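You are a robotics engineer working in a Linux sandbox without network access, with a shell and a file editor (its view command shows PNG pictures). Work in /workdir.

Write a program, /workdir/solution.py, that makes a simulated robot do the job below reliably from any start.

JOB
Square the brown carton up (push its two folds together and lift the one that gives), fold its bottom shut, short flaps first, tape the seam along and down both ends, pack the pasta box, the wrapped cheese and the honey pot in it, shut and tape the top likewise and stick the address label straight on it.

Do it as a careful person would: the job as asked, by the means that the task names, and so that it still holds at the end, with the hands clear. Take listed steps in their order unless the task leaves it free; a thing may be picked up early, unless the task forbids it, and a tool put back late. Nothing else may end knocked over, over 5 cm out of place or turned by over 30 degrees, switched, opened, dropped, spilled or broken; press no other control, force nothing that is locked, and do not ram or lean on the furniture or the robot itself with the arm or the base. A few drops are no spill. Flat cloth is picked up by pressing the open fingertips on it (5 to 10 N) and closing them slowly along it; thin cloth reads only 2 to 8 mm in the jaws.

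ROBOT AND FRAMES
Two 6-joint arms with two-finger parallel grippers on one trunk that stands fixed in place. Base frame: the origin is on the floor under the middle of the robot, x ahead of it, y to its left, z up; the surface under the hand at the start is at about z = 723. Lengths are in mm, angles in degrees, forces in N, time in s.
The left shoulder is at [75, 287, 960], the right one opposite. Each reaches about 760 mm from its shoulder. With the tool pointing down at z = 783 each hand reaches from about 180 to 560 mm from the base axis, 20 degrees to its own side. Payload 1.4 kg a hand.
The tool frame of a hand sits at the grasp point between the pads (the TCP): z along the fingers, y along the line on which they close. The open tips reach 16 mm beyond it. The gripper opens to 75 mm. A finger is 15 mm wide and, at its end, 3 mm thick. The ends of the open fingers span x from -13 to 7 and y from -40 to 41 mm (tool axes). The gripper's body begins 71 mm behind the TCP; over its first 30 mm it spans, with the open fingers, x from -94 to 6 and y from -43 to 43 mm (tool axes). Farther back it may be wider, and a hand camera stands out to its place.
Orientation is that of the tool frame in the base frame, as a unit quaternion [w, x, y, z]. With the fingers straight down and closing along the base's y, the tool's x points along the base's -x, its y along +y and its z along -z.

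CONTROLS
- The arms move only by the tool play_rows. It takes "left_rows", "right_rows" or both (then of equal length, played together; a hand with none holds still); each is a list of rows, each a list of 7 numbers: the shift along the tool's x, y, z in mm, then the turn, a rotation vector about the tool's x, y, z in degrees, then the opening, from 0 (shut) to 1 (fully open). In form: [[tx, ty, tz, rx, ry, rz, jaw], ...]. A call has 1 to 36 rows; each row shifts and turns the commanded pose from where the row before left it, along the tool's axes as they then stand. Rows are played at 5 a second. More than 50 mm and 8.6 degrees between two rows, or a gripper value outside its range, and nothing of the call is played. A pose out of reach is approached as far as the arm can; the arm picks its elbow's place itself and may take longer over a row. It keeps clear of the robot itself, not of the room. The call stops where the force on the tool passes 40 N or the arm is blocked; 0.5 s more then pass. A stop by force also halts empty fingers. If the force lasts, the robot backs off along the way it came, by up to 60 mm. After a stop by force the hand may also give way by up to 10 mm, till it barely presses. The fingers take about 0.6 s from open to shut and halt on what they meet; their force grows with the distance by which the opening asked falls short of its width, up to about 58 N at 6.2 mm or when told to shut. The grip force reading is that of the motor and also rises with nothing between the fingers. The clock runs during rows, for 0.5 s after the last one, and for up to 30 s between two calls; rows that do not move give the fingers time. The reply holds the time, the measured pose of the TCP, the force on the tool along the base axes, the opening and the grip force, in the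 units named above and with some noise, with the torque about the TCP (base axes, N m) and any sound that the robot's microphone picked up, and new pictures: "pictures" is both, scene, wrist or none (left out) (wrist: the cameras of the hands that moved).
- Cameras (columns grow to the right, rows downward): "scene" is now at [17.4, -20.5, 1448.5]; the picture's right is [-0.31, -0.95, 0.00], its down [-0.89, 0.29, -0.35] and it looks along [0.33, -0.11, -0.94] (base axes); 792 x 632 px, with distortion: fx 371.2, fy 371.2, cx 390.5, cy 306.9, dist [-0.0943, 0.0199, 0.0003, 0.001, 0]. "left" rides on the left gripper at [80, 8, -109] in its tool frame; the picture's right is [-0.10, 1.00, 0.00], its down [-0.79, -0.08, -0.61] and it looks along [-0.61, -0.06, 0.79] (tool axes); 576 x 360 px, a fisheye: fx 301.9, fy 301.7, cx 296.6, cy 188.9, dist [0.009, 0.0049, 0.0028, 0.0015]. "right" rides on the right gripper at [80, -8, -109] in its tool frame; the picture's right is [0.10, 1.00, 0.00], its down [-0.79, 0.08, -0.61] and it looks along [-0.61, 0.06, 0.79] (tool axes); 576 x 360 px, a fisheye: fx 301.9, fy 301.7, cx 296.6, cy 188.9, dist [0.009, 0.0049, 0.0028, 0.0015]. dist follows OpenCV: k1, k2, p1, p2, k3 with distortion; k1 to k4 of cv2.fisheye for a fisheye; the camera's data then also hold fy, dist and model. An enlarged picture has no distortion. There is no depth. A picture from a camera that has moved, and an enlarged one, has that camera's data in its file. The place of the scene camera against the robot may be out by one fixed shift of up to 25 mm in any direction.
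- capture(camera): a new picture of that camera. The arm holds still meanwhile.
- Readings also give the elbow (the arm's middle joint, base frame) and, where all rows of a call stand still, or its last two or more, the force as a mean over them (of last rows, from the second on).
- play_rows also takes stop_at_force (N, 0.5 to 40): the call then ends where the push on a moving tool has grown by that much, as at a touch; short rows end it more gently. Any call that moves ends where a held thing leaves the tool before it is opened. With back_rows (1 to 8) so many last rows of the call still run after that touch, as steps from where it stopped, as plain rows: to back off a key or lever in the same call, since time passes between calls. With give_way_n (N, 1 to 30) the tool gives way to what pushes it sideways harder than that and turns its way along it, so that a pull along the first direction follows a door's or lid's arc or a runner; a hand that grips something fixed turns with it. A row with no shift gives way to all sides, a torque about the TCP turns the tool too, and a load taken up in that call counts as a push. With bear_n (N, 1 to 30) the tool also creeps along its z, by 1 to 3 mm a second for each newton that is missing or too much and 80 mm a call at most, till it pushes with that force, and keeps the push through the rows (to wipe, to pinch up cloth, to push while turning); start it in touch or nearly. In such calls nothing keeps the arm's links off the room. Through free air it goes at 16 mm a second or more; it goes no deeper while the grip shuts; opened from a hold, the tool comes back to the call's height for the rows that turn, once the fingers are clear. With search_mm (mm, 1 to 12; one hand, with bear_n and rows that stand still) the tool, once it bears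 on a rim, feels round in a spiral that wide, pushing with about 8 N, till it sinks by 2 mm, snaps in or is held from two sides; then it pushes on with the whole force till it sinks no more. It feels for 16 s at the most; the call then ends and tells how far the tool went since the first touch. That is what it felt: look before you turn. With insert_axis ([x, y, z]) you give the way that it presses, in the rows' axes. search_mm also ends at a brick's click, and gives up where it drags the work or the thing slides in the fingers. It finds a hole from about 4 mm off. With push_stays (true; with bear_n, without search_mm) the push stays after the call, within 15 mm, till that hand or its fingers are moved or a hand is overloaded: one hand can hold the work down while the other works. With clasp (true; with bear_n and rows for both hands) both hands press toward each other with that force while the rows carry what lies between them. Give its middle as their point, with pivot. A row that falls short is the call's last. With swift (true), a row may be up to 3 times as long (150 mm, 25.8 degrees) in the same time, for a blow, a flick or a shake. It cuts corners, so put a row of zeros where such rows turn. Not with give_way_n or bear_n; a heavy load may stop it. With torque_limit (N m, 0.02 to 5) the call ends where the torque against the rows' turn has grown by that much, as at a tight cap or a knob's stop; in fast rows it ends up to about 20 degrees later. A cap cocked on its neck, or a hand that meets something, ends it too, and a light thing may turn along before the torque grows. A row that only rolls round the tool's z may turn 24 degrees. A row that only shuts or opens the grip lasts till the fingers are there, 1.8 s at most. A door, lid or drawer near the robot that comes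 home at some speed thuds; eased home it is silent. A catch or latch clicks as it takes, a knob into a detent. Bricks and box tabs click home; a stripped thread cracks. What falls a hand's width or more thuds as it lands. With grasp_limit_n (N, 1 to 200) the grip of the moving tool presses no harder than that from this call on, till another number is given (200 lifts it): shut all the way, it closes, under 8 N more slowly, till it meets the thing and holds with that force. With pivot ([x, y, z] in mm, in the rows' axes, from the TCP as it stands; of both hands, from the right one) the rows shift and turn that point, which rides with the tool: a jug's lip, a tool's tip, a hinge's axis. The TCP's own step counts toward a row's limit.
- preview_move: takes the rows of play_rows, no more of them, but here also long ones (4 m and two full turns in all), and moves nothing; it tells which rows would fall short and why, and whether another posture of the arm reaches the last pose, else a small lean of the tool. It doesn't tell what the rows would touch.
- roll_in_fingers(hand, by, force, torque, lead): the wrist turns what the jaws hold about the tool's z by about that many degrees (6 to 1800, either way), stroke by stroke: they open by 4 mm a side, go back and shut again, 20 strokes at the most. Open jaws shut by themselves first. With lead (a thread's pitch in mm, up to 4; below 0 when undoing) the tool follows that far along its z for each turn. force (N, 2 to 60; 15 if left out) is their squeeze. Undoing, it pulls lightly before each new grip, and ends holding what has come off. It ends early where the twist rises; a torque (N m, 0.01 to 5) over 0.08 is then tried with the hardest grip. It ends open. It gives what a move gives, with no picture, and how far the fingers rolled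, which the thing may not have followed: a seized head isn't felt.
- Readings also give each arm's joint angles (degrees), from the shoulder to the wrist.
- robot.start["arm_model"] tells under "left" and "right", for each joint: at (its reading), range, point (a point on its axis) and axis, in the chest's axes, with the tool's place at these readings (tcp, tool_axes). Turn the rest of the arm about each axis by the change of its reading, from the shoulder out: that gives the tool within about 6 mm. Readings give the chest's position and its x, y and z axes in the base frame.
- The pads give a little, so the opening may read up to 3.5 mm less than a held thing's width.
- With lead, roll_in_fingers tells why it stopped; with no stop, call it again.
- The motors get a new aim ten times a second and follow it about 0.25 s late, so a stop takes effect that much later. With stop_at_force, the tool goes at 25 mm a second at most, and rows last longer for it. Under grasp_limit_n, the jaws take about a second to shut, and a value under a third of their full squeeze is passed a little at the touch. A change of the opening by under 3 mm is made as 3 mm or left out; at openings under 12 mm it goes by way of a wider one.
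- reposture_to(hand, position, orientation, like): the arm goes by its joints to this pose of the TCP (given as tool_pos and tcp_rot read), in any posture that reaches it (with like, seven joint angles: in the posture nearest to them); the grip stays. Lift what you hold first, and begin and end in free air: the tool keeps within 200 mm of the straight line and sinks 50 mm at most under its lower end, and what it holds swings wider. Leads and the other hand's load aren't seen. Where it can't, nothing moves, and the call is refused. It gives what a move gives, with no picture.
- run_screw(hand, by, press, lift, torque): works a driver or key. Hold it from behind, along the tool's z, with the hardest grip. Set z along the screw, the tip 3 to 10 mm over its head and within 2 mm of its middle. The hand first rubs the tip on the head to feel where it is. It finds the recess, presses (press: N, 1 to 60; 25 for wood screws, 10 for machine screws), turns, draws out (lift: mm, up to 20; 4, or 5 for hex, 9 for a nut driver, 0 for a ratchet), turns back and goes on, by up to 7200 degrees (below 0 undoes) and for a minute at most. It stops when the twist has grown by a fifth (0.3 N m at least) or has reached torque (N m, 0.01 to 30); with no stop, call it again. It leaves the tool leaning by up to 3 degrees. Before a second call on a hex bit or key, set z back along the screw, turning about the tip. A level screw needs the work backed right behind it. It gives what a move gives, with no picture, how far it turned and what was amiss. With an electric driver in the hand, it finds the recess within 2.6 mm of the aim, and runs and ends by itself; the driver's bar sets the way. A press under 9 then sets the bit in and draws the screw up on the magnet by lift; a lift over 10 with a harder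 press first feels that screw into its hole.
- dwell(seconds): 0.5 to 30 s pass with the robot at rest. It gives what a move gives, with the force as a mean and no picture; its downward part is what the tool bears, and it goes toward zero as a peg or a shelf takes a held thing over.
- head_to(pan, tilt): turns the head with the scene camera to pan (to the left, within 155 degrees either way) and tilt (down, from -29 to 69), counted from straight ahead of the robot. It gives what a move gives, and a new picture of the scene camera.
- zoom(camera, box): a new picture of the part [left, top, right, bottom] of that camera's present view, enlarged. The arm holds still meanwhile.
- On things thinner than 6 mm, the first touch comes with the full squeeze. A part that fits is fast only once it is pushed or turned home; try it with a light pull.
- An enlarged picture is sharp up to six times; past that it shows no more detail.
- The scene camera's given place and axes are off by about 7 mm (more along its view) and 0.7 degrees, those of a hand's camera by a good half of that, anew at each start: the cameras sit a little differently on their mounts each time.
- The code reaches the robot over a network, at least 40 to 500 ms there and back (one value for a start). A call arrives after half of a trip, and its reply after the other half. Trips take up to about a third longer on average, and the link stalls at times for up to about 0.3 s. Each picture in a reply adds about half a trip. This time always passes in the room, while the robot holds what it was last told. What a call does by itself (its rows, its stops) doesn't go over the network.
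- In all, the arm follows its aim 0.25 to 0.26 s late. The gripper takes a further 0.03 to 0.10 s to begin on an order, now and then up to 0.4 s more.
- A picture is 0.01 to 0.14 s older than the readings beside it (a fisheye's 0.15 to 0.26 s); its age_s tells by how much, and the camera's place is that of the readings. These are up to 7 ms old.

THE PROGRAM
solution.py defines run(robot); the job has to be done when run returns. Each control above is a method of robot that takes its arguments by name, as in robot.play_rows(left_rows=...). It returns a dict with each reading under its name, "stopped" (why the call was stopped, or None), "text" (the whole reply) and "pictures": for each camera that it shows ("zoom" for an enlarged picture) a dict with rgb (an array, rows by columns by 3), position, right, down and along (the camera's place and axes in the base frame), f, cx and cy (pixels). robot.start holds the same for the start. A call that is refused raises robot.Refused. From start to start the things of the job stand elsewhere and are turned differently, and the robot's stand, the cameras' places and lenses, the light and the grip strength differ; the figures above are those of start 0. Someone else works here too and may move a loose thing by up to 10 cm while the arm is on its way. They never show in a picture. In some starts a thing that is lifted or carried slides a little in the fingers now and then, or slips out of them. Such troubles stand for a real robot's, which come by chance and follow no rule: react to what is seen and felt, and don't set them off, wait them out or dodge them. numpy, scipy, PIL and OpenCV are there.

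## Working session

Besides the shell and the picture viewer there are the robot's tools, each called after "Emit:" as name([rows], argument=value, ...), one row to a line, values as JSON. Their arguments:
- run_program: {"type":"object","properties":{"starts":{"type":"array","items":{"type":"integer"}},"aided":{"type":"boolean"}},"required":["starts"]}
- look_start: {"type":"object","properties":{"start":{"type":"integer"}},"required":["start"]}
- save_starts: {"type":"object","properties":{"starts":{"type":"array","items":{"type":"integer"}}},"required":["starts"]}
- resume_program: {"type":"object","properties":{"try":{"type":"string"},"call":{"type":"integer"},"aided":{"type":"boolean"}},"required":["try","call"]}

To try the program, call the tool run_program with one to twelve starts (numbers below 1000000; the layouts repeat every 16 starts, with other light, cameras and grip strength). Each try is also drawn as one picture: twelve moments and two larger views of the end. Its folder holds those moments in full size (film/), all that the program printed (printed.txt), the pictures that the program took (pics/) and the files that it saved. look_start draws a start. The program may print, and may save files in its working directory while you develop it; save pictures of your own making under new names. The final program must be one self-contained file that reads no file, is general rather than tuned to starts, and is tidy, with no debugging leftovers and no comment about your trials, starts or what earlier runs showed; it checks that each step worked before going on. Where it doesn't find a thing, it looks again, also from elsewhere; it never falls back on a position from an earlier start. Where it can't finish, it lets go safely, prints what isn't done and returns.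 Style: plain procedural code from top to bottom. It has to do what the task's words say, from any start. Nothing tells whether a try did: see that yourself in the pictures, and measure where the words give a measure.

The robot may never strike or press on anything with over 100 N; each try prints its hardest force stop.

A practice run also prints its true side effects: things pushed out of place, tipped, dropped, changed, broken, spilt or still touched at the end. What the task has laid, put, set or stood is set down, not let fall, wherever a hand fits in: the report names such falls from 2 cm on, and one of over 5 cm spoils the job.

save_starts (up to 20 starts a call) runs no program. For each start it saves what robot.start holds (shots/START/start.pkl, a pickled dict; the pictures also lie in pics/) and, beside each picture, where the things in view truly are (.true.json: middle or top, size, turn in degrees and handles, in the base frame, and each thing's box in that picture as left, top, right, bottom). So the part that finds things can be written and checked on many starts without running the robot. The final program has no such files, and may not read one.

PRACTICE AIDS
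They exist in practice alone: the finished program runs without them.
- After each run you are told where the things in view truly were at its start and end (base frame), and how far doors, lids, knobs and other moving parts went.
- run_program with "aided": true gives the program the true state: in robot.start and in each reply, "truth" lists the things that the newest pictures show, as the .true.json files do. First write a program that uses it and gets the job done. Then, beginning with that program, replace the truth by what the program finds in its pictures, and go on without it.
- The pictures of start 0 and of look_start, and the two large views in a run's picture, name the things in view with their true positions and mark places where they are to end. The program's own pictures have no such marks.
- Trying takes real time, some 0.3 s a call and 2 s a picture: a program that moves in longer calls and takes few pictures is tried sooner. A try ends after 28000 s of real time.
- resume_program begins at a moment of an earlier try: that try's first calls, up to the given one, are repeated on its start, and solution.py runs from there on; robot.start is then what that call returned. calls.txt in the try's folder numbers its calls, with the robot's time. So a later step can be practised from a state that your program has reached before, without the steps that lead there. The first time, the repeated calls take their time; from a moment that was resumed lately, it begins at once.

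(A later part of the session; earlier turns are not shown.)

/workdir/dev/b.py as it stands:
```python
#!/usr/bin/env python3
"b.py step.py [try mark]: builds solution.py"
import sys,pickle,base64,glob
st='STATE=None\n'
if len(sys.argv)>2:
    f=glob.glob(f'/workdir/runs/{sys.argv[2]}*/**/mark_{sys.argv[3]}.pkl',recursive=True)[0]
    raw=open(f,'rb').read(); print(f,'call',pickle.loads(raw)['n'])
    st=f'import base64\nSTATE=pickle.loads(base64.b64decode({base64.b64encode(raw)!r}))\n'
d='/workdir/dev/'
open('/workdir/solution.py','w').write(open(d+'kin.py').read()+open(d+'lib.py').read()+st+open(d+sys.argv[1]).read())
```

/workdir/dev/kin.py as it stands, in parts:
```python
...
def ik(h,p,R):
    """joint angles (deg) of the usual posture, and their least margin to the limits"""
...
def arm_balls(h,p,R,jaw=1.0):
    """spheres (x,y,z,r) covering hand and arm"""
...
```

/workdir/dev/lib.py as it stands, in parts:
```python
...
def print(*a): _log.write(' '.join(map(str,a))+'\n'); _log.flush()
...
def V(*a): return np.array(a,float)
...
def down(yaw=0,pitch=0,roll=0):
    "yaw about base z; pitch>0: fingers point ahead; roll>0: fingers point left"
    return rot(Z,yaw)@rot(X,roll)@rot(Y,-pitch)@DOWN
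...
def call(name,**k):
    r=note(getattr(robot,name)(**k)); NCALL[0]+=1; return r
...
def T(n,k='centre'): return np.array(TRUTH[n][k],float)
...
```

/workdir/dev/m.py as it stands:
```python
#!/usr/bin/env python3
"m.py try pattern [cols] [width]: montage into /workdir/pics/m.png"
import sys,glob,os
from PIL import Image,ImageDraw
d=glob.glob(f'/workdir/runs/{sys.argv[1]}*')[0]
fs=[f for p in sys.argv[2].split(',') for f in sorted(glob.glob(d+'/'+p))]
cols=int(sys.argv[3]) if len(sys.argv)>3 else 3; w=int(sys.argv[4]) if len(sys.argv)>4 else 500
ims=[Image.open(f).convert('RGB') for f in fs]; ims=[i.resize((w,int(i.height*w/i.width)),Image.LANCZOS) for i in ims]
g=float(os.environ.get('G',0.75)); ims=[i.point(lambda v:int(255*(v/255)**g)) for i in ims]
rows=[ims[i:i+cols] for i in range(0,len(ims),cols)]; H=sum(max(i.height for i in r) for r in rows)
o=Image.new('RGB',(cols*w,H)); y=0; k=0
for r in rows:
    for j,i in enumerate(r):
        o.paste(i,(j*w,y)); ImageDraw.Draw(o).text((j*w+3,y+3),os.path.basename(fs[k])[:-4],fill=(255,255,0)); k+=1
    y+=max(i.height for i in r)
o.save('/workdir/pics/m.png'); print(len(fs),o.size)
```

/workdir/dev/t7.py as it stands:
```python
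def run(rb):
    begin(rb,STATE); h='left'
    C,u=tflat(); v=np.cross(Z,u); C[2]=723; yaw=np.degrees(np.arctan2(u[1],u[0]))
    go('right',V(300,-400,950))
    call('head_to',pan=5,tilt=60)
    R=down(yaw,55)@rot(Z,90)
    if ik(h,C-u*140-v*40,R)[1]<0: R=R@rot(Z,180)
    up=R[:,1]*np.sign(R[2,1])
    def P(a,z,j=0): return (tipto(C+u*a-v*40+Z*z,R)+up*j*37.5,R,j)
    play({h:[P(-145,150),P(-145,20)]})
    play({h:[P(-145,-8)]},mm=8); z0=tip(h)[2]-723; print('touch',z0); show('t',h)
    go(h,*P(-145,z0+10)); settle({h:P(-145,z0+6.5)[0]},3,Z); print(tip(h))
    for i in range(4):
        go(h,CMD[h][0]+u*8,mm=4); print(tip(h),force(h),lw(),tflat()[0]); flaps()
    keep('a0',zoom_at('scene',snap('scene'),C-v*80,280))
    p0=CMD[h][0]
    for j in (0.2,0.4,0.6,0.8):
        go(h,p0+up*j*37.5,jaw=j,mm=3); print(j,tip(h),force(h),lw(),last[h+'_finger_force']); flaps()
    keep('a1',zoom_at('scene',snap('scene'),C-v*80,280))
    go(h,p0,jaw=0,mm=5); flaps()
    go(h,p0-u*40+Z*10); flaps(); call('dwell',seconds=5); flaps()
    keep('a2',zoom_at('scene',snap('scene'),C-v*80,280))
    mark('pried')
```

Emit:
run_program(starts=[10], aided=true)

```text
start 10: the program ran to its end; ended at 32 s after 26 calls; force stops 0; side effects: none; picture: runs/014_start10/film.png
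truly, at the start (base frame, mm): pasta box middle [517.0, 396.0, 750.0], turned 133.0 degrees; brown carton inside top [407.0, 114.0, 806.0], turned -91.0 degrees; wrapped cheese middle [321.0, 364.0, 740.0], turned 144.0 degrees; honey pot middle [398.0, -456.0, 751.0], turned 46.0 degrees; address label middle [665.0, 279.0, 795.0], turned -112.0 degrees; brown carton back bottom flap middle [356.0, -45.0, 734.0], turned to 0.0 degrees (shut 90.0, open 0.0); brown carton front bottom flap middle [360.0, 115.0, 725.0], turned to 0.0 degrees (shut 90.0, open 0.0); brown carton back wall middle [448.0, -47.0, 734.0], turned to 178.0 degrees (shut 90.0, open 0.0); brown carton left bottom flap middle [365.0, 155.0, 731.0], turned to 0.0 degrees (shut 90.0, open 0.0); brown carton left wall middle [452.0, 153.0, 731.0], turned to 2.0 degrees (shut 90.0, open 0.0); brown carton back top flap middle [539.0, -50.0, 734.0], turned to 0.0 degrees (shut 90.0, open 0.0); brown carton front top flap middle [543.0, 110.0, 725.0], turned to 0.0 degrees (shut 90.0, open 0.0); brown carton left top flap middle [540.0, 150.0, 731.0], turned to 0.0 degrees (shut 90.0, open 0.0); red tape gun middle [443.0, -330.0, 749.0], turned 4.0 degrees
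truly, at the end (base frame, mm): brown carton middle [451.0, 112.0, 725.0], turned -91.0 degrees; pasta box middle [517.0, 396.0, 750.0], turned 133.0 degrees; brown carton inside top [407.0, 114.0, 806.0], turned -91.0 degrees; wrapped cheese middle [321.0, 364.0, 740.0], turned 144.0 degrees; honey pot middle [398.0, -456.0, 751.0], turned 46.0 degrees; address label middle [665.0, 279.0, 795.0], turned -112.0 degrees; brown carton front bottom flap middle [360.0, 115.0, 725.0], turned to 0.0 degrees (shut 90.0, open 0.0); brown carton left bottom flap middle [365.0, 155.0, 731.0], turned to 0.0 degrees (shut 90.0, open 0.0); brown carton back bottom flap middle [356.0, -45.0, 734.0], turned to 0.0 degrees (shut 90.0, open 0.0); brown carton right bottom flap middle [359.0, -85.0, 728.0], turned to -0.0 degrees (shut 90.0, open 0.0); brown carton left wall middle [452.0, 153.0, 731.0], turned to 2.0 degrees (shut 90.0, open 0.0); brown carton back wall middle [448.0, -47.0, 734.0], turned to 178.0 degrees (shut 90.0, open 0.0); brown carton right wall middle [447.0, -88.0, 728.0], turned to 2.0 degrees (shut 90.0, open 0.0); red tape gun middle [443.0, -330.0, 749.0], turned 4.0 degrees; brown carton front top flap middle [543.0, 110.0, 725.0], turned to 0.0 degrees (shut 90.0, open 0.0); brown carton left top flap middle [540.0, 150.0, 731.0], turned to 0.0 degrees (shut 90.0, open 0.0)
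truly, parts that move: brown carton back bottom flap turns from 90 (shut) to 0 (open) degrees: 0 at the start, 0 to 0 on the way, 0 at the end; brown carton front bottom flap turns from 90 (shut) to 0 (open) degrees: 0 at the start, 0 to 0 on the way, 0 at the end; brown carton back wall turns from 90 (shut) to 0 (open) degrees: 178 at the start, 178 to 178 on the way, 178 at the end; brown carton left bottom flap turns from 90 (shut) to 0 (open) degrees: 0 at the start, 0 to 0 on the way, 0 at the end; brown carton left wall turns from 90 (shut) to 0 (open) degrees: 2 at the start, 2 to 2 on the way, 2 at the end; brown carton back top flap turns from 90 (shut) to 0 (open) degrees: 0 at the start, 0 to 0 on the way, 0 at the end; brown carton front top flap turns from 90 (shut) to 0 (open) degrees: 0 at the start, 0 to 0 on the way, 0 at the end; brown carton left top flap turns from 90 (shut) to 0 (open) degrees: 0 at the start, 0 to 0 on the way, 0 at the end
```

```bash
cd /workdir; cat runs/014*/log.txt; G=0.7 dev/m.py 014 '[abc]*.png' 3 500
```

```text
  TEXT 3 left hand out of reach, approached as far as the arm can: row 22 (row 22: the arm would meet the robot's body; short by 8.0 mm and 0.0 degrees)
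  TEXT 4 left hand out of reach, approached as far as the arm can: row 1 (row 1: the arm would meet the robot's body; short by 8.0 mm and 0.0 degrees)
touch 70.48459921729227
t #4 l p [290.1  81.3 802.8] d [0. 0. 0.] dR [0. 0. 0.] F [-0.2  2.8  3.6] gap 0.0
[305.3  76.5 799.7]
[313.2  78.7 800.6] [-2.4  2.9  3.1] 2.0 [451.5 112.5 725. ]
   wall 2.0 | B lrfb 0 ? 0 0 | T 0 ? 0 0
[322.2  79.8 802. ] [-2.4  3.1  3.9] 2.0 [451.5 112.5 725. ]
   wall 2.0 | B lrfb 0 ? 0 0 | T 0 ? 0 0
[330.   80.2 802.2] [-3.6  2.8  3.9] 2.0 [451.5 112.5 725. ]
   wall 2.0 | B lrfb 0 ? 0 0 | T 0 ? 0 0
[337.3  79.1 801.5] [-2.2  3.   4.4] 2.0 [451.5 112.5 725. ]
   wall 2.0 | B lrfb 0 ? 0 0 | T 0 ? 0 0
0.2 [342.8  76.1 806.1] [-0.4 -0.3 -4.6] 2.0 0.2
   wall 2.0 | B lrfb 0 ? 0 0 | T 0 ? 0 0
0.4 [347.3  76.  813.5] [-0.4  0.9 -5.1] 2.0 0.0
   wall 2.0 | B lrfb 0 ? 0 0 | T 0 ? 0 0
0.6 [351.6  76.2 819.4] [ 0.3  1.4 -5.1] 2.0 0.0
   wall 2.0 | B lrfb 0 ? 0 0 | T 0 ? 0 0
0.8 [356.7  75.9 826.1] [ 0.1  0.1 -4.2] 2.0 0.1
   wall 2.0 | B lrfb 0 ? 0 0 | T 0 ? 0 0
   wall 2.0 | B lrfb 0 ? 0 0 | T 0 ? 0 0
   wall 2.0 | B lrfb 0 ? 0 0 | T 0 ? 0 0
   wall 2.0 | B lrfb 0 ? 0 0 | T 0 ? 0 0
MARK pried 26
3 (1500, 398)
```

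View /workdir/pics/m.png

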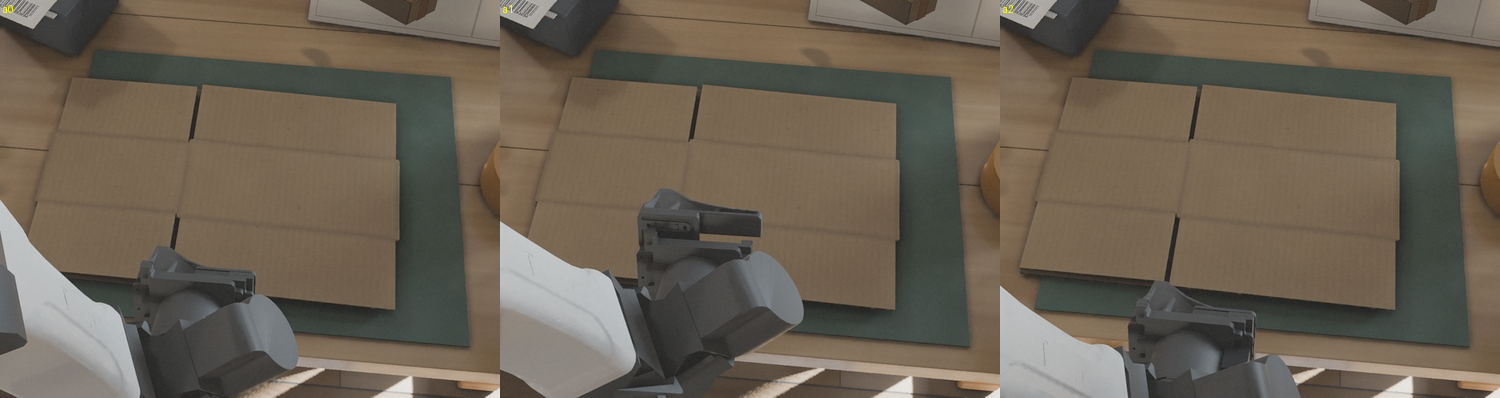

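```bash
cd /workdir/dev; python3 - <<'E'
s=open('t7.py').read()
s=s.replace("R=down(yaw,55)@","R=down(yaw-10,50)@")
s=s.replace("    call('head_to',pan=5,tilt=60)\n","""    call('head_to',pan=5,tilt=60)
    for y in (-50,60,170,300):
      for z in (760,860,960):
        p0,R0=CMD[h]; R1=down(0,60); a=V(450,y,z); rows=[[*(R0.T@(a-p0)),*np.degrees(Rot.from_matrix(R0.T@R1).as_rotvec()),1]]+[[*(R1.T@V(-10,0,0)),0,0,0,1]]*30
        t=call('preview_move',left_rows=[list(map(float,r)) for r in rows])['text']
        import re
        m=re.search(r'row (\\d+): ([^;]*)',t)
        if y==-50 and z==760: print(t[:600])
        if m:
            p=a-X*10*(int(m.group(1))-1); B=arm_balls(h,p,R1); print(y,z,m.group(2),p,'j4',B[12,:3],'w',B[15,:3],ik(h,p,R1)[0])
""")
open('t7.py','w').write(s)
E
./b.py t7.py
```

```text
(no output)
```

Emit:
run_program(starts=[8], aided=true)

```text
start 8: the program ran to its end; ended at 34 s after 38 calls; force stops 0; side effects: none; picture: runs/015_start8/film.png
truly, at the start (base frame, mm): pasta box middle [392.0, 477.0, 750.0], turned -6.0 degrees; brown carton inside top [460.0, 115.0, 806.0], turned -90.0 degrees; wrapped cheese middle [414.0, 325.0, 740.0], turned -175.0 degrees; honey pot middle [376.0, -453.0, 751.0], turned 50.0 degrees; address label middle [630.0, 350.0, 795.0], turned -90.0 degrees; brown carton left bottom flap middle [418.0, 155.0, 731.0], turned to 0.0 degrees (shut 90.0, open 0.0); brown carton back bottom flap middle [414.0, -45.0, 734.0], turned to 0.0 degrees (shut 90.0, open 0.0); brown carton front bottom flap middle [414.0, 115.0, 725.0], turned to 0.0 degrees (shut 90.0, open 0.0); brown carton left wall middle [505.0, 155.0, 731.0], turned to 2.0 degrees (shut 90.0, open 0.0);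 brown carton back wall middle [505.0, -45.0, 734.0], turned to 178.0 degrees (shut 90.0, open 0.0); brown carton left top flap middle [592.0, 155.0, 731.0], turned to 0.0 degrees (shut 90.0, open 0.0); brown carton front top flap middle [596.0, 115.0, 725.0], turned to 0.0 degrees (shut 90.0, open 0.0); label feeder middle [656.0, 350.0, 757.0], turned -90.0 degrees; brown carton back top flap middle [596.0, -45.0, 734.0], turned to 0.0 degrees (shut 90.0, open 0.0); red tape gun middle [509.0, -270.0, 749.0], turned 0.0 degrees
truly, at the end (base frame, mm): brown carton middle [525.0, 112.0, 725.0], turned -92.0 degrees; pasta box middle [392.0, 477.0, 750.0], turned -6.0 degrees; brown carton inside top [480.0, 114.0, 807.0], turned -92.0 degrees; wrapped cheese middle [414.0, 325.0, 740.0], turned -175.0 degrees; honey pot middle [376.0, -453.0, 751.0], turned 50.0 degrees; address label middle [630.0, 350.0, 795.0], turned -90.0 degrees; brown carton front bottom flap middle [434.0, 116.0, 725.0], turned to 0.0 degrees (shut 90.0, open 0.0); brown carton left bottom flap middle [439.0, 155.0, 731.0], turned to 0.0 degrees (shut 90.0, open 0.0); brown carton back bottom flap middle [428.0, -44.0, 734.0], turned to 0.5 degrees (shut 90.0, open 0.0); brown carton right bottom flap middle [430.0, -84.0, 727.0], turned to -0.1 degrees (shut 90.0, open 0.0); brown carton left wall middle [526.0, 152.0, 731.0], turned to 2.0 degrees (shut 90.0, open 0.0); brown carton back wall middle [519.0, -47.0, 734.0], turned to 178.0 degrees (shut 90.0, open 0.0); brown carton front top flap middle [616.0, 109.0, 725.0], turned to 0.0 degrees (shut 90.0, open 0.0); brown carton left top flap middle [614.0, 149.0, 731.0], turned to 0.0 degrees (shut 90.0, open 0.0); brown carton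 back top flap middle [611.0, -51.0, 734.0], turned to 0.0 degrees (shut 90.0, open 0.0); red tape gun middle [509.0, -270.0, 749.0], turned 0.0 degrees
truly, parts that move: brown carton left bottom flap turns from 90 (shut) to 0 (open) degrees: 0 at the start, 0 to 0 on the way, 0 at the end; brown carton back bottom flap turns from 90 (shut) to 0 (open) degrees: 0 at the start, 0 to 0.5 on the way, 0.5 at the end; brown carton front bottom flap turns from 90 (shut) to 0 (open) degrees: 0 at the start, 0 to 0 on the way, 0 at the end; brown carton left wall turns from 90 (shut) to 0 (open) degrees: 2 at the start, 2 to 2 on the way, 2 at the end; brown carton back wall turns from 90 (shut) to 0 (open) degrees: 178 at the start, 178 to 178 on the way, 178 at the end; brown carton left top flap turns from 90 (shut) to 0 (open) degrees: 0 at the start, 0 to 0 on the way, 0 at the end; brown carton front top flap turns from 90 (shut) to 0 (open) degrees: 0 at the start, 0 to 0 on the way, 0 at the end; brown carton back top flap turns from 90 (shut) to 0 (open) degrees: 0 at the start, 0 to 0 on the way, 0 at the end
```

```bash
cd /workdir; cat runs/015*/log.txt; G=0.7 dev/m.py 015 '[abc]*.png' 3 500
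```

```text
left hand would fall short: row 16, 17, 18, 19, 20, 21, 22, 23, 24, 25, 26, 27, 28, 29, 30, 31 (row 16: the arm would meet the robot's body; short by 4.0 mm and 0.0 degrees; no clear posture reaches the last pose from here)
-50 760 the arm would meet the robot's body [300. -50. 760.] j4 [166.3 -16.1 946.2] w [177.7 -50.  881.4] [ 71.4  41.7 118.9  -9.5 145.2  56.1]
-50 860 the arm would meet the robot's body [320. -50. 860.] j4 [ 183.2  -13.1 1043.9] w [197.7 -50.  981.4] [ 68.5  26.1 115.1   6.5 143.7  51.8]
60 760 the arm would meet the robot's body [290.  60. 760.] j4 [150.2  99.1 941.8] w [167.7  60.  881.4] [ 65.8  31.2 148.  -34.5 142.2  48.1]
60 860 the arm would meet the robot's body [320.  60. 860.] j4 [ 173.7  101.9 1037.5] w [197.7  60.  981.4] [ 60.2   7.8 142.8 -11.4 138.7  41.1]
170 760 the arm would meet the robot's body [290. 170. 760.] j4 [132.7 212.3 931.1] w [167.7 170.  881.4] [ 50.4  34.8 172.  -74.6 131.8  31.1]
170 860 the arm would meet the robot's body [320. 170. 860.] j4 [ 155.6  209.8 1027.4] w [197.7 170.  981.4] [ 43.3 -11.6 164.6 -24.6 126.5  25.3]
300 760 joint 4 at its end (1 is at the shoulder) [360. 300. 760.] j4 [173.6 300.  918.4] w [237.7 300.  881.4] [ -0.   41.8 171.  -92.8  90.   -0. ]
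300 860 joint 3 at its end (1 is at the shoulder) [320. 300. 860.] j4 [ 133.6  300.  1018.4] w [197.7 300.  981.4] [ -0.  -30.2 176.3 -26.   90.   -0. ]
300 960 the arm would meet the robot's body [290. 300. 960.] j4 [ 103.6  300.  1118.4] w [ 167.7  300.  1081.4] [ -0.  -59.5 157.7  21.8  90.   -0. ]
  TEXT 16 left hand out of reach, approached as far as the arm can: row 4 (row 4: the arm would meet the robot's body; short by 8.0 mm and 0.0 degrees)
touch 0.3382684902138635
t #16 l p [346.8  81.7 733.7] d [0. 0. 0.] dR [0. 0. 0.] F [-1.2  0.4  4.2] gap 0.0
[360.7  74.6 729.3]
[367.9  76.1 730.4] [-2.4  0.   2.4] 2.0 [505. 115. 725.]
   wall 2.0 | B lrfb 0 ? 0 0 | T 0 ? 0 0
[376.   74.7 730.8] [-3.4 -0.2  3.5] 2.0 [505. 115. 725.]
   wall 2.0 | B lrfb 0 ? 0 0 | T 0 ? 0 0
[384.2  74.7 730.3] [-2.6  1.2  3.8] 2.0 [513.5 114.  725. ]
   wall 2.0 | B lrfb 0 ? 0 0 | T 0 ? 0 0
[392.1  74.6 730.4] [-2.2  1.9  4.4] 2.0 [521.5 112.5 725. ]
   wall 2.0 | B lrfb 0 ? 0 0 | T 0 ? 0 0
0.2 [397.4  73.5 735.8] [-0.2 -0.6 -5.5] 2.0 0.1
   wall 2.0 | B lrfb 0 ? 0 0 | T 0 ? 0 0
0.4 [403.1  71.8 740.8] [-0.3 -0.2 -5.2] 2.0 0.0
   wall 2.0 | B lrfb 0 ? 0 0 | T 0 ? 0 0
0.6 [407.   71.5 746.3] [-1.7  0.4 -5. ] 2.0 0.0
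   wall 2.0 | B lrfb 0 ? 0 0 | T 0 ? 0 0
0.8 [410.9  70.4 752.2] [-0.4 -0.4 -5.2] 2.0 0.0
   wall 2.0 | B lrfb 0 ? 0 0 | T 0 ? 0 0
   wall 2.0 | B lrfb 0 ? 0 0 | T 0 ? 0 0
   wall 2.0 | B lrfb 0 ? 0 0 | T 0 ? 0 0
   wall 2.0 | B lrfb 0 ? 0 0 | T 0 ? 0 0
MARK pried 38
3 (1500, 398)
```

View /workdir/pics/m.png

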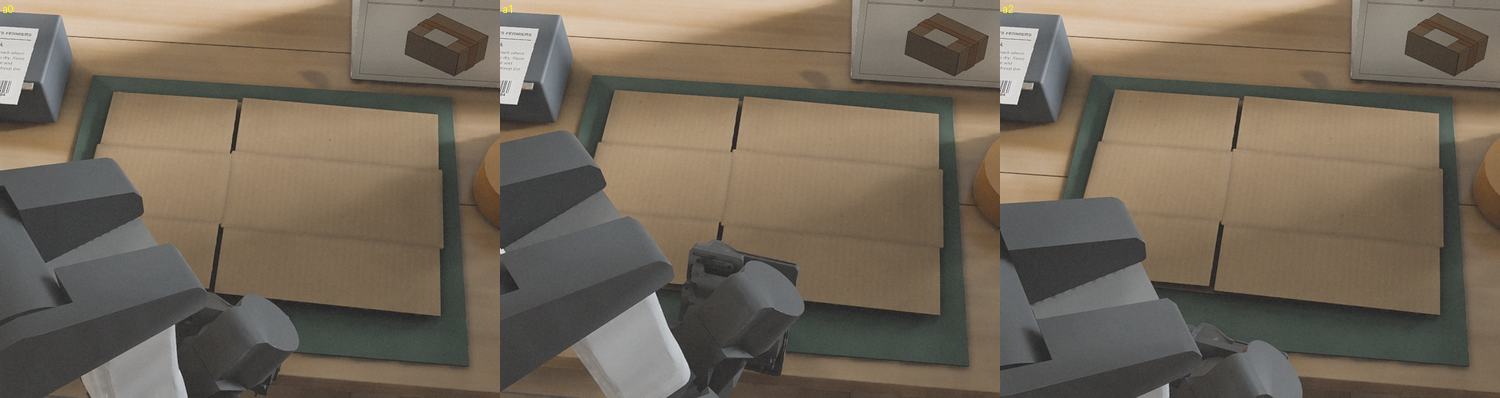

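```bash
cd /workdir; ls; ls dev runs; cat dev/lib.py; cat dev/kin.py; cat dev/b.py; cat dev/m.py; cat dev/off.py
```

```text
dev
pics
runs
shots
solution.py
start0
summ.py
dev:
b.py
kin.py
lib.py
m.py
off.py
t1.py
t2.py
t3.py
t4.py
t5.py
t6.py
t7.py

runs:
002_start1
003_start8
004_start0
005_start0
006_start8
007_start8
008_start9
009_start8
010_start10
011_start10
012_start10
013_start10
014_start10
015_start8
import cv2, pickle, json
np.set_printoptions(precision=1,suppress=True,linewidth=200)
_log=open('log.txt','w')
def print(*a): _log.write(' '.join(map(str,a))+'\n'); _log.flush()
robot=None; last=None; CMD={}; JAW={}; NCALL=[0]; S={}
X,Y,Z=np.eye(3)
def V(*a): return np.array(a,float)
def unit(v): v=np.array(v,float); return v/np.linalg.norm(v)
def rot(axis,deg): return Rot.from_rotvec(unit(axis)*np.radians(deg)).as_matrix()
def quat_R(q): return Rot.from_quat([q[1],q[2],q[3],q[0]]).as_matrix()
def frame(z,y):
    z=unit(z); y=unit(np.array(y,float)-z*(z@np.array(y,float))); return np.column_stack([np.cross(y,z),y,z])
DOWN=frame(-Z,Y)
def down(yaw=0,pitch=0,roll=0):
    "yaw about base z; pitch>0: fingers point ahead; roll>0: fingers point left"
    return rot(Z,yaw)@rot(X,roll)@rot(Y,-pitch)@DOWN
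def pos(h): return np.array(last[h+'_tool_pos'],float)
def ori(h): return quat_R(last[h+'_tcp_rot'])
def force(h): return np.array(last[h+'_ft_force'],float)
def gap(h): return last[h+'_finger_gap']
TRUTH={}
def note(r):
    global last
    if 'left_tool_pos' in r: last=r
    for e in r.get('truth') or []: TRUTH[e['name'].replace('brown carton ','')]=e
    return r
def call(name,**k):
    r=note(getattr(robot,name)(**k)); NCALL[0]+=1; return r
def begin(rb,state=None):
    global robot
    robot=rb; note(rb.start)
    for h in SIDE:
        if last is not None: CMD[h]=(pos(h),ori(h)); JAW[h]=1.0
    if state:
        CMD.update(state['CMD']); JAW.update(state['JAW']); NCALL[0]=state['n']; S.update(state['S'])
        for k,v in state['T'].items(): TRUTH.setdefault(k,v)
def mark(name):
    call('dwell',seconds=0.5)
    pickle.dump(dict(CMD=CMD,JAW=JAW,n=NCALL[0],S=S,T=TRUTH),open(f'mark_{name}.pkl','wb')); print('MARK',name,NCALL[0])
def angle(A,B): return np.degrees(np.linalg.norm(Rot.from_matrix(A.T@B).as_rotvec()))
def play(paths,mm=25,deg=6,**opt):
    """paths: hand -> list of (p,R,jaw), same length for both"""
    cur={h:(*CMD[h],JAW[h]) for h in paths}; seq={h:[] for h in paths}
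    for i in range(len(next(iter(paths.values())))):
        tg={}
        for h in paths:
            w=list(paths[h][i])+[None,None]
            tg[h]=tuple(cur[h][k] if w[k] is None else (np.array(w[k],float) if k<2 else w[k]) for k in range(3))
        n=max(1,*[int(np.ceil(max(np.linalg.norm(tg[h][0]-cur[h][0])/mm,angle(cur[h][1],tg[h][1])/deg)-1e-6)) for h in paths])
        for h in paths:
            (p0,R0,j0),(p1,R1,j1)=cur[h],tg[h]; rv=Rot.from_matrix(R0.T@R1).as_rotvec()
            for k in range(1,n+1): seq[h].append((p0+(p1-p0)*k/n,R0@Rot.from_rotvec(rv*k/n).as_matrix(),j0+(j1-j0)*k/n))
            cur[h]=tg[h]
    N=len(next(iter(seq.values()))); pics=opt.pop('pictures',None)
    for h in paths:
        m=[ik(h,p,R) for p,R,j in seq[h]]; k=int(np.argmin([a[1] for a in m]))
        if m[k][1]<0: print('  !! reach',h,seq[h][k][0],m[k][0],round(m[k][1],1))
    gaps=[ball_gap(*[arm_balls(h,*(seq[h][k] if h in seq else (*CMD[h],JAW[h]))) for h in SIDE]) for k in range(0,N,1)]
    if min(gaps)<5: print('  !! arms',round(min(gaps)),'at row',int(np.argmin(gaps)),'of',N,'call',NCALL[0]+1)
    for a in range(0,N,36):
        kw=dict(opt)
        if pics and a+36>=N: kw['pictures']=pics
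        for h in paths:
            rows=[]; p,R=CMD[h]
            for q,Q,j in seq[h][a:a+36]:
                rows.append([*map(float,R.T@(q-p)),*map(float,np.degrees(Rot.from_matrix(R.T@Q).as_rotvec())),float(np.clip(j,0,1))]); p,R=q,Q
            CMD[h]=(p,R); JAW[h]=j; kw[h+'_rows']=rows
        r=call('play_rows',**kw)
        extra(r)
        if r['stopped'] or 'out of reach' in r['text']:
            for h in paths: CMD[h]=(pos(h),ori(h))
            break
    return r
def go(h,p=None,R=None,jaw=None,**k): return play({h:[(p,R,jaw)]},**k)
def show(tag,*hs):
    for h in hs or SIDE:
        print(f'{tag} #{NCALL[0]} {h[0]} p',pos(h),'d',pos(h)-CMD[h][0],'dR',np.degrees(Rot.from_matrix(ori(h)@CMD[h][1].T).as_rotvec()),'F',force(h),'gap',gap(h))
def extra(r):
    t=[l for l in r['text'].split('\n') if not l.startswith(('clock','stops so','left_','right_','chest','head','pictures','left joints','right joints'))]
    if t: print('  TEXT',NCALL[0],' | '.join(t)[:300])
def project(c,P):
    d=np.array(P,float)-c['position']; x,y,z=d@c['right'],d@c['down'],d@c['along']; k=c.get('dist')
    if c.get('model')=='fisheye':
        r=np.hypot(x,y)+1e-9; t=np.arctan2(r,z); t2=t*t; s=t*(1+t2*(k[0]+t2*(k[1]+t2*(k[2]+t2*k[3]))))/r; x,y=x*s,y*s
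    else:
        x,y=x/z,y/z
        if k is not None and len(k):
            r2=x*x+y*y; s=1+r2*(k[0]+r2*(k[1]+r2*k[4])); x,y=x*s+2*k[2]*x*y+k[3]*(r2+2*x*x),y*s+k[2]*(r2+2*y*y)+2*k[3]*x*y
    return np.stack([c['cx']+c['f']*x,c['cy']+c.get('fy',c['f'])*y],-1)
def snap(cam): return call('capture',camera=cam)['pictures'][cam]
def zoom_at(cam,c,P,half):
    u,v=project(c,P); H,W=c['rgb'].shape[:2]; w=min(half*c['f']/np.linalg.norm(P-c['position']),W/2-1); hh=w*H/W
    u=np.clip(u,w,W-w); v=np.clip(v,hh,H-hh)
    return call('zoom',camera=cam,box=[int(u-w),int(v-hh),int(u+w),int(v+hh)])['pictures']['zoom']
def keep(name,c): cv2.imwrite(name+'.png',c['rgb'][:,:,::-1])
def camera_pose(h,target,direction,dist,up=Z):
    "tool pose that puts the hand camera at dist from target, looking along direction"
    s=SIDE[h]; a=unit(direction); d=unit(-np.array(up,float)+a*(a@np.array(up,float))); r=np.cross(d,a)
    C=np.column_stack([[-0.10*s,0.995,0],[-0.787,-0.08*s,-0.612],[-0.609,-0.061*s,0.791]]); u,_,vt=np.linalg.svd(C); C=u@vt
    R=np.column_stack([r,d,a])@C.T
    return np.array(target,float)-a*dist-R@V(80,8*s,-109),R
def flaps():
    g=lambda k:f"{TRUTH[k]['now']:.0f}" if k in TRUTH else '?'
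    print('   wall',lw(),'| B lrfb',*[g(f'{a} bottom flap') for a in('left','right','front','back')],'| T',*[g(f'{a} top flap') for a in('left','right','front','back')])
def T(n,k='centre'): return np.array(TRUTH[n][k],float)
def tipto(P,R,fy=0): return np.array(P,float)-R@V(-3,fy,16)
def tip(h,fy=0): return pos(h)+ori(h)@V(-3,fy,16)
def tflat():
    u=unit(T('front top flap','pivot')-T('front bottom flap','pivot')); C=(T('front top flap','pivot')+T('front bottom flap','pivot'))/2
    return C,u
def walls():
    return {k.replace('bottom','B').replace('top','T').replace(' flap',''):round(e['now']) for k,e in TRUTH.items() if 'now' in e}
def lw(): return round(TRUTH['left wall']['now']) if 'left wall' in TRUTH else None
def settle(tg,n=2,mask=V(1,1,1),gain=1.0):
    "tg: hand -> wanted TCP place; corrects the command by what the readings lack"
    for i in range(n):
        e={h:(tg[h]-pos(h))*mask for h in tg}
        if max(np.abs(x).max() for x in e.values())<0.7: break
        play({h:[(CMD[h][0]+gain*e[h],)] for h in tg})
def lw(): return TRUTH['left wall']['now'] if 'left wall' in TRUTH else None
import numpy as np
from scipy.spatial.transform import Rotation as Rot
SIDE={'left':1,'right':-1}
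LO=np.array([-148,-88,2,-88,2,-118.]); HI=np.array([173,118,175,88,178,118.])
L1,L2,L3,L4,OFFX,BEND=264.0,252.2,74.0,166.6,44.0,13.76
def ik(h,p,R):
    """joint angles (deg) of the usual posture, and their least margin to the limits"""
    s=SIDE[h]; w=p+R@np.array([-OFFX,0,-L4])-np.array([60,300*s,960.])
    az=np.arctan2(w[1],w[0]); r=np.hypot(w[0],w[1])-20
    er=np.array([np.cos(az),np.sin(az),0]); n=np.array([-np.sin(az),np.cos(az),0]); z=R[:,2]
    pitch=np.arctan2(z@er,z[2])
    if pitch<-np.pi/4: pitch+=2*np.pi
    q5=np.degrees(np.arccos(np.clip(z@n,-1,1)))
    a5=-np.cos(pitch)*er+np.sin(pitch)*np.array([0,0,1.])
    q6=np.degrees(np.arctan2(a5@R[:,1],-(a5@R[:,0])))
    r4,z4=r-L3*np.sin(pitch),w[2]-L3*np.cos(pitch); d=np.hypot(r4,z4)
    c=(d*d-L1*L1-L2*L2)/(2*L1*L2); over=max(0,d-L1-L2)
    b=np.arccos(np.clip(c,-1,1))
    q2=np.degrees(np.arctan2(r4,z4)-np.arctan2(L2*np.sin(b),L1+L2*np.cos(b))); q3=np.degrees(b)+BEND
    q=np.array([-s*np.degrees(az),q2,q3,np.degrees(pitch)-q2-q3,90+s*(90-q5),-s*q6])
    return q,min((q-LO).min(),(HI-q).min(),(L1+L2-d)/2)
def arm_balls(h,p,R,jaw=1.0):
    """spheres (x,y,z,r) covering hand and arm"""
    q,_=ik(h,p,R); s=SIDE[h]; az=np.radians(-s*q[0]); er=np.array([np.cos(az),np.sin(az),0]); up=np.array([0,0,1.])
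    d=lambda a:np.sin(np.radians(a))*er+np.cos(np.radians(a))*up
    sh=np.array([60,300*s,960.])+20*er; el=sh+L1*d(q[1]); j4=el+L2*d(q[1]+q[2]-BEND); pitch=q[1]+q[2]+q[3]; w=j4+L3*d(pitch); a5=d(pitch-90)
    kn=el+60*d(q[1]+q[2]-90)
    B=[[*(sh+(el-sh)*t),42] for t in np.linspace(0.3,1,5)]+[[*(kn+(j4-kn)*t),36] for t in np.linspace(0,1,7)]
    B+=[[*j4,45],[*((j4+w)/2+a5*35),38],[*(w+a5*50),38],[*w,36]]
    g=jaw*37.5; H=[(-44,0,-135,31),(85,8*s,-122,19),(45,4*s,-128,7),(10,2*s,-130,7),(-78,0,-110,18)]
    H+=[(x,y,-86,20) for x in(-76,-44,-12) for y in(-25,25)]
    for k in(-1,1):
        H+=[(-1,k*(g+1.5),10,6),(-4,k*(g+3),-4,8),(-4,k*(g+6),-22,10),(-22,k*(g+6),-28,10),(-6,k*(g+10),-44,13),(-36,k*(g+10),-46,13),(-6,k*(g+13),-62,14),(-42,k*(g+13),-64,14),(-80,k*(g+13),-66,14)]
    H=np.array(H,float)
    return np.vstack([B,np.column_stack([p+H[:,:3]@R.T,H[:,3]])])
def ball_gap(A,B): return (np.linalg.norm(A[:,None,:3]-B[None,:,:3],axis=2)-A[:,None,3]-B[None,:,3]).min()
#!/usr/bin/env python3
"b.py step.py [try mark]: builds solution.py"
import sys,pickle,base64,glob
st='STATE=None\n'
if len(sys.argv)>2:
    f=glob.glob(f'/workdir/runs/{sys.argv[2]}*/**/mark_{sys.argv[3]}.pkl',recursive=True)[0]
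    raw=open(f,'rb').read(); print(f,'call',pickle.loads(raw)['n'])
    st=f'import base64\nSTATE=pickle.loads(base64.b64decode({base64.b64encode(raw)!r}))\n'
d='/workdir/dev/'
open('/workdir/solution.py','w').write(open(d+'kin.py').read()+open(d+'lib.py').read()+st+open(d+sys.argv[1]).read())
#!/usr/bin/env python3
"m.py try pattern [cols] [width]: montage into /workdir/pics/m.png"
import sys,glob,os
from PIL import Image,ImageDraw
d=glob.glob(f'/workdir/runs/{sys.argv[1]}*')[0]
fs=[f for p in sys.argv[2].split(',') for f in sorted(glob.glob(d+'/'+p))]
cols=int(sys.argv[3]) if len(sys.argv)>3 else 3; w=int(sys.argv[4]) if len(sys.argv)>4 else 500
ims=[Image.open(f).convert('RGB') for f in fs]; ims=[i.resize((w,int(i.height*w/i.width)),Image.LANCZOS) for i in ims]
g=float(os.environ.get('G',0.75)); ims=[i.point(lambda v:int(255*(v/255)**g)) for i in ims]
rows=[ims[i:i+cols] for i in range(0,len(ims),cols)]; H=sum(max(i.height for i in r) for r in rows)
o=Image.new('RGB',(cols*w,H)); y=0; k=0
for r in rows:
    for j,i in enumerate(r):
        o.paste(i,(j*w,y)); ImageDraw.Draw(o).text((j*w+3,y+3),os.path.basename(fs[k])[:-4],fill=(255,255,0)); k+=1
    y+=max(i.height for i in r)
o.save('/workdir/pics/m.png'); print(len(fs),o.size)
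"offline helpers"
import os,glob,json,sys
os.chdir('/workdir/dev')
exec(open('kin.py').read()); exec(open('lib.py').read().replace("_log=open('log.txt','w')\n","").replace("def print(*a): _log.write(' '.join(map(str,a))+'\\n'); _log.flush()\n",""))
def load(tr,name):
    f=glob.glob(f'/workdir/runs/{tr}*/pics/{name}*.png')[0]
    c=json.load(open(f[:-4]+'.json')); c={k:(np.array(v,float) if isinstance(v,list) else v) for k,v in c.items()}
    c['rgb']=cv2.imread(f)[:,:,::-1].copy(); return c
def ortho(c,o,ax,ay,w,h,res,grid=20,g=0.7):
    "o: middle; ax: picture right; ay: picture down"
    u,v=np.meshgrid((np.arange(int(w/res))+.5)*res-w/2,(np.arange(int(h/res))+.5)*res-h/2)
    P=np.array(o,float)+u[...,None]*ax+v[...,None]*ay; m=project(c,P).astype(np.float32)
    im=cv2.remap(c['rgb'],m[...,0],m[...,1],cv2.INTER_CUBIC); im=(255*(im/255.)**g).astype(np.uint8)
    if grid:
        ov=im.copy()
        for a in np.arange(-(w//2//grid)*grid,w/2,grid):
            x=int((a+w/2)/res); cv2.line(ov,(x,0),(x,9999),(0,255,255),1); cv2.putText(im,f'{a:.0f}',(x+1,10),0,0.35,(255,255,0)); cv2.putText(ov,f'{a:.0f}',(x+1,10),0,0.35,(255,255,0))
        for a in np.arange(-(h//2//grid)*grid,h/2,grid):
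            y=int((a+h/2)/res); cv2.line(ov,(0,y),(9999,y),(0,255,255),1); cv2.putText(im,f'{a:.0f}',(1,y-1),0,0.35,(255,255,0)); cv2.putText(ov,f'{a:.0f}',(1,y-1),0,0.35,(255,255,0))
        im=cv2.addWeighted(im,0.7,ov,0.3,0)
    return im
def out(ims,axis=0): cv2.imwrite('/workdir/pics/m.png',np.concatenate(ims,axis)[:,:,::-1])
```

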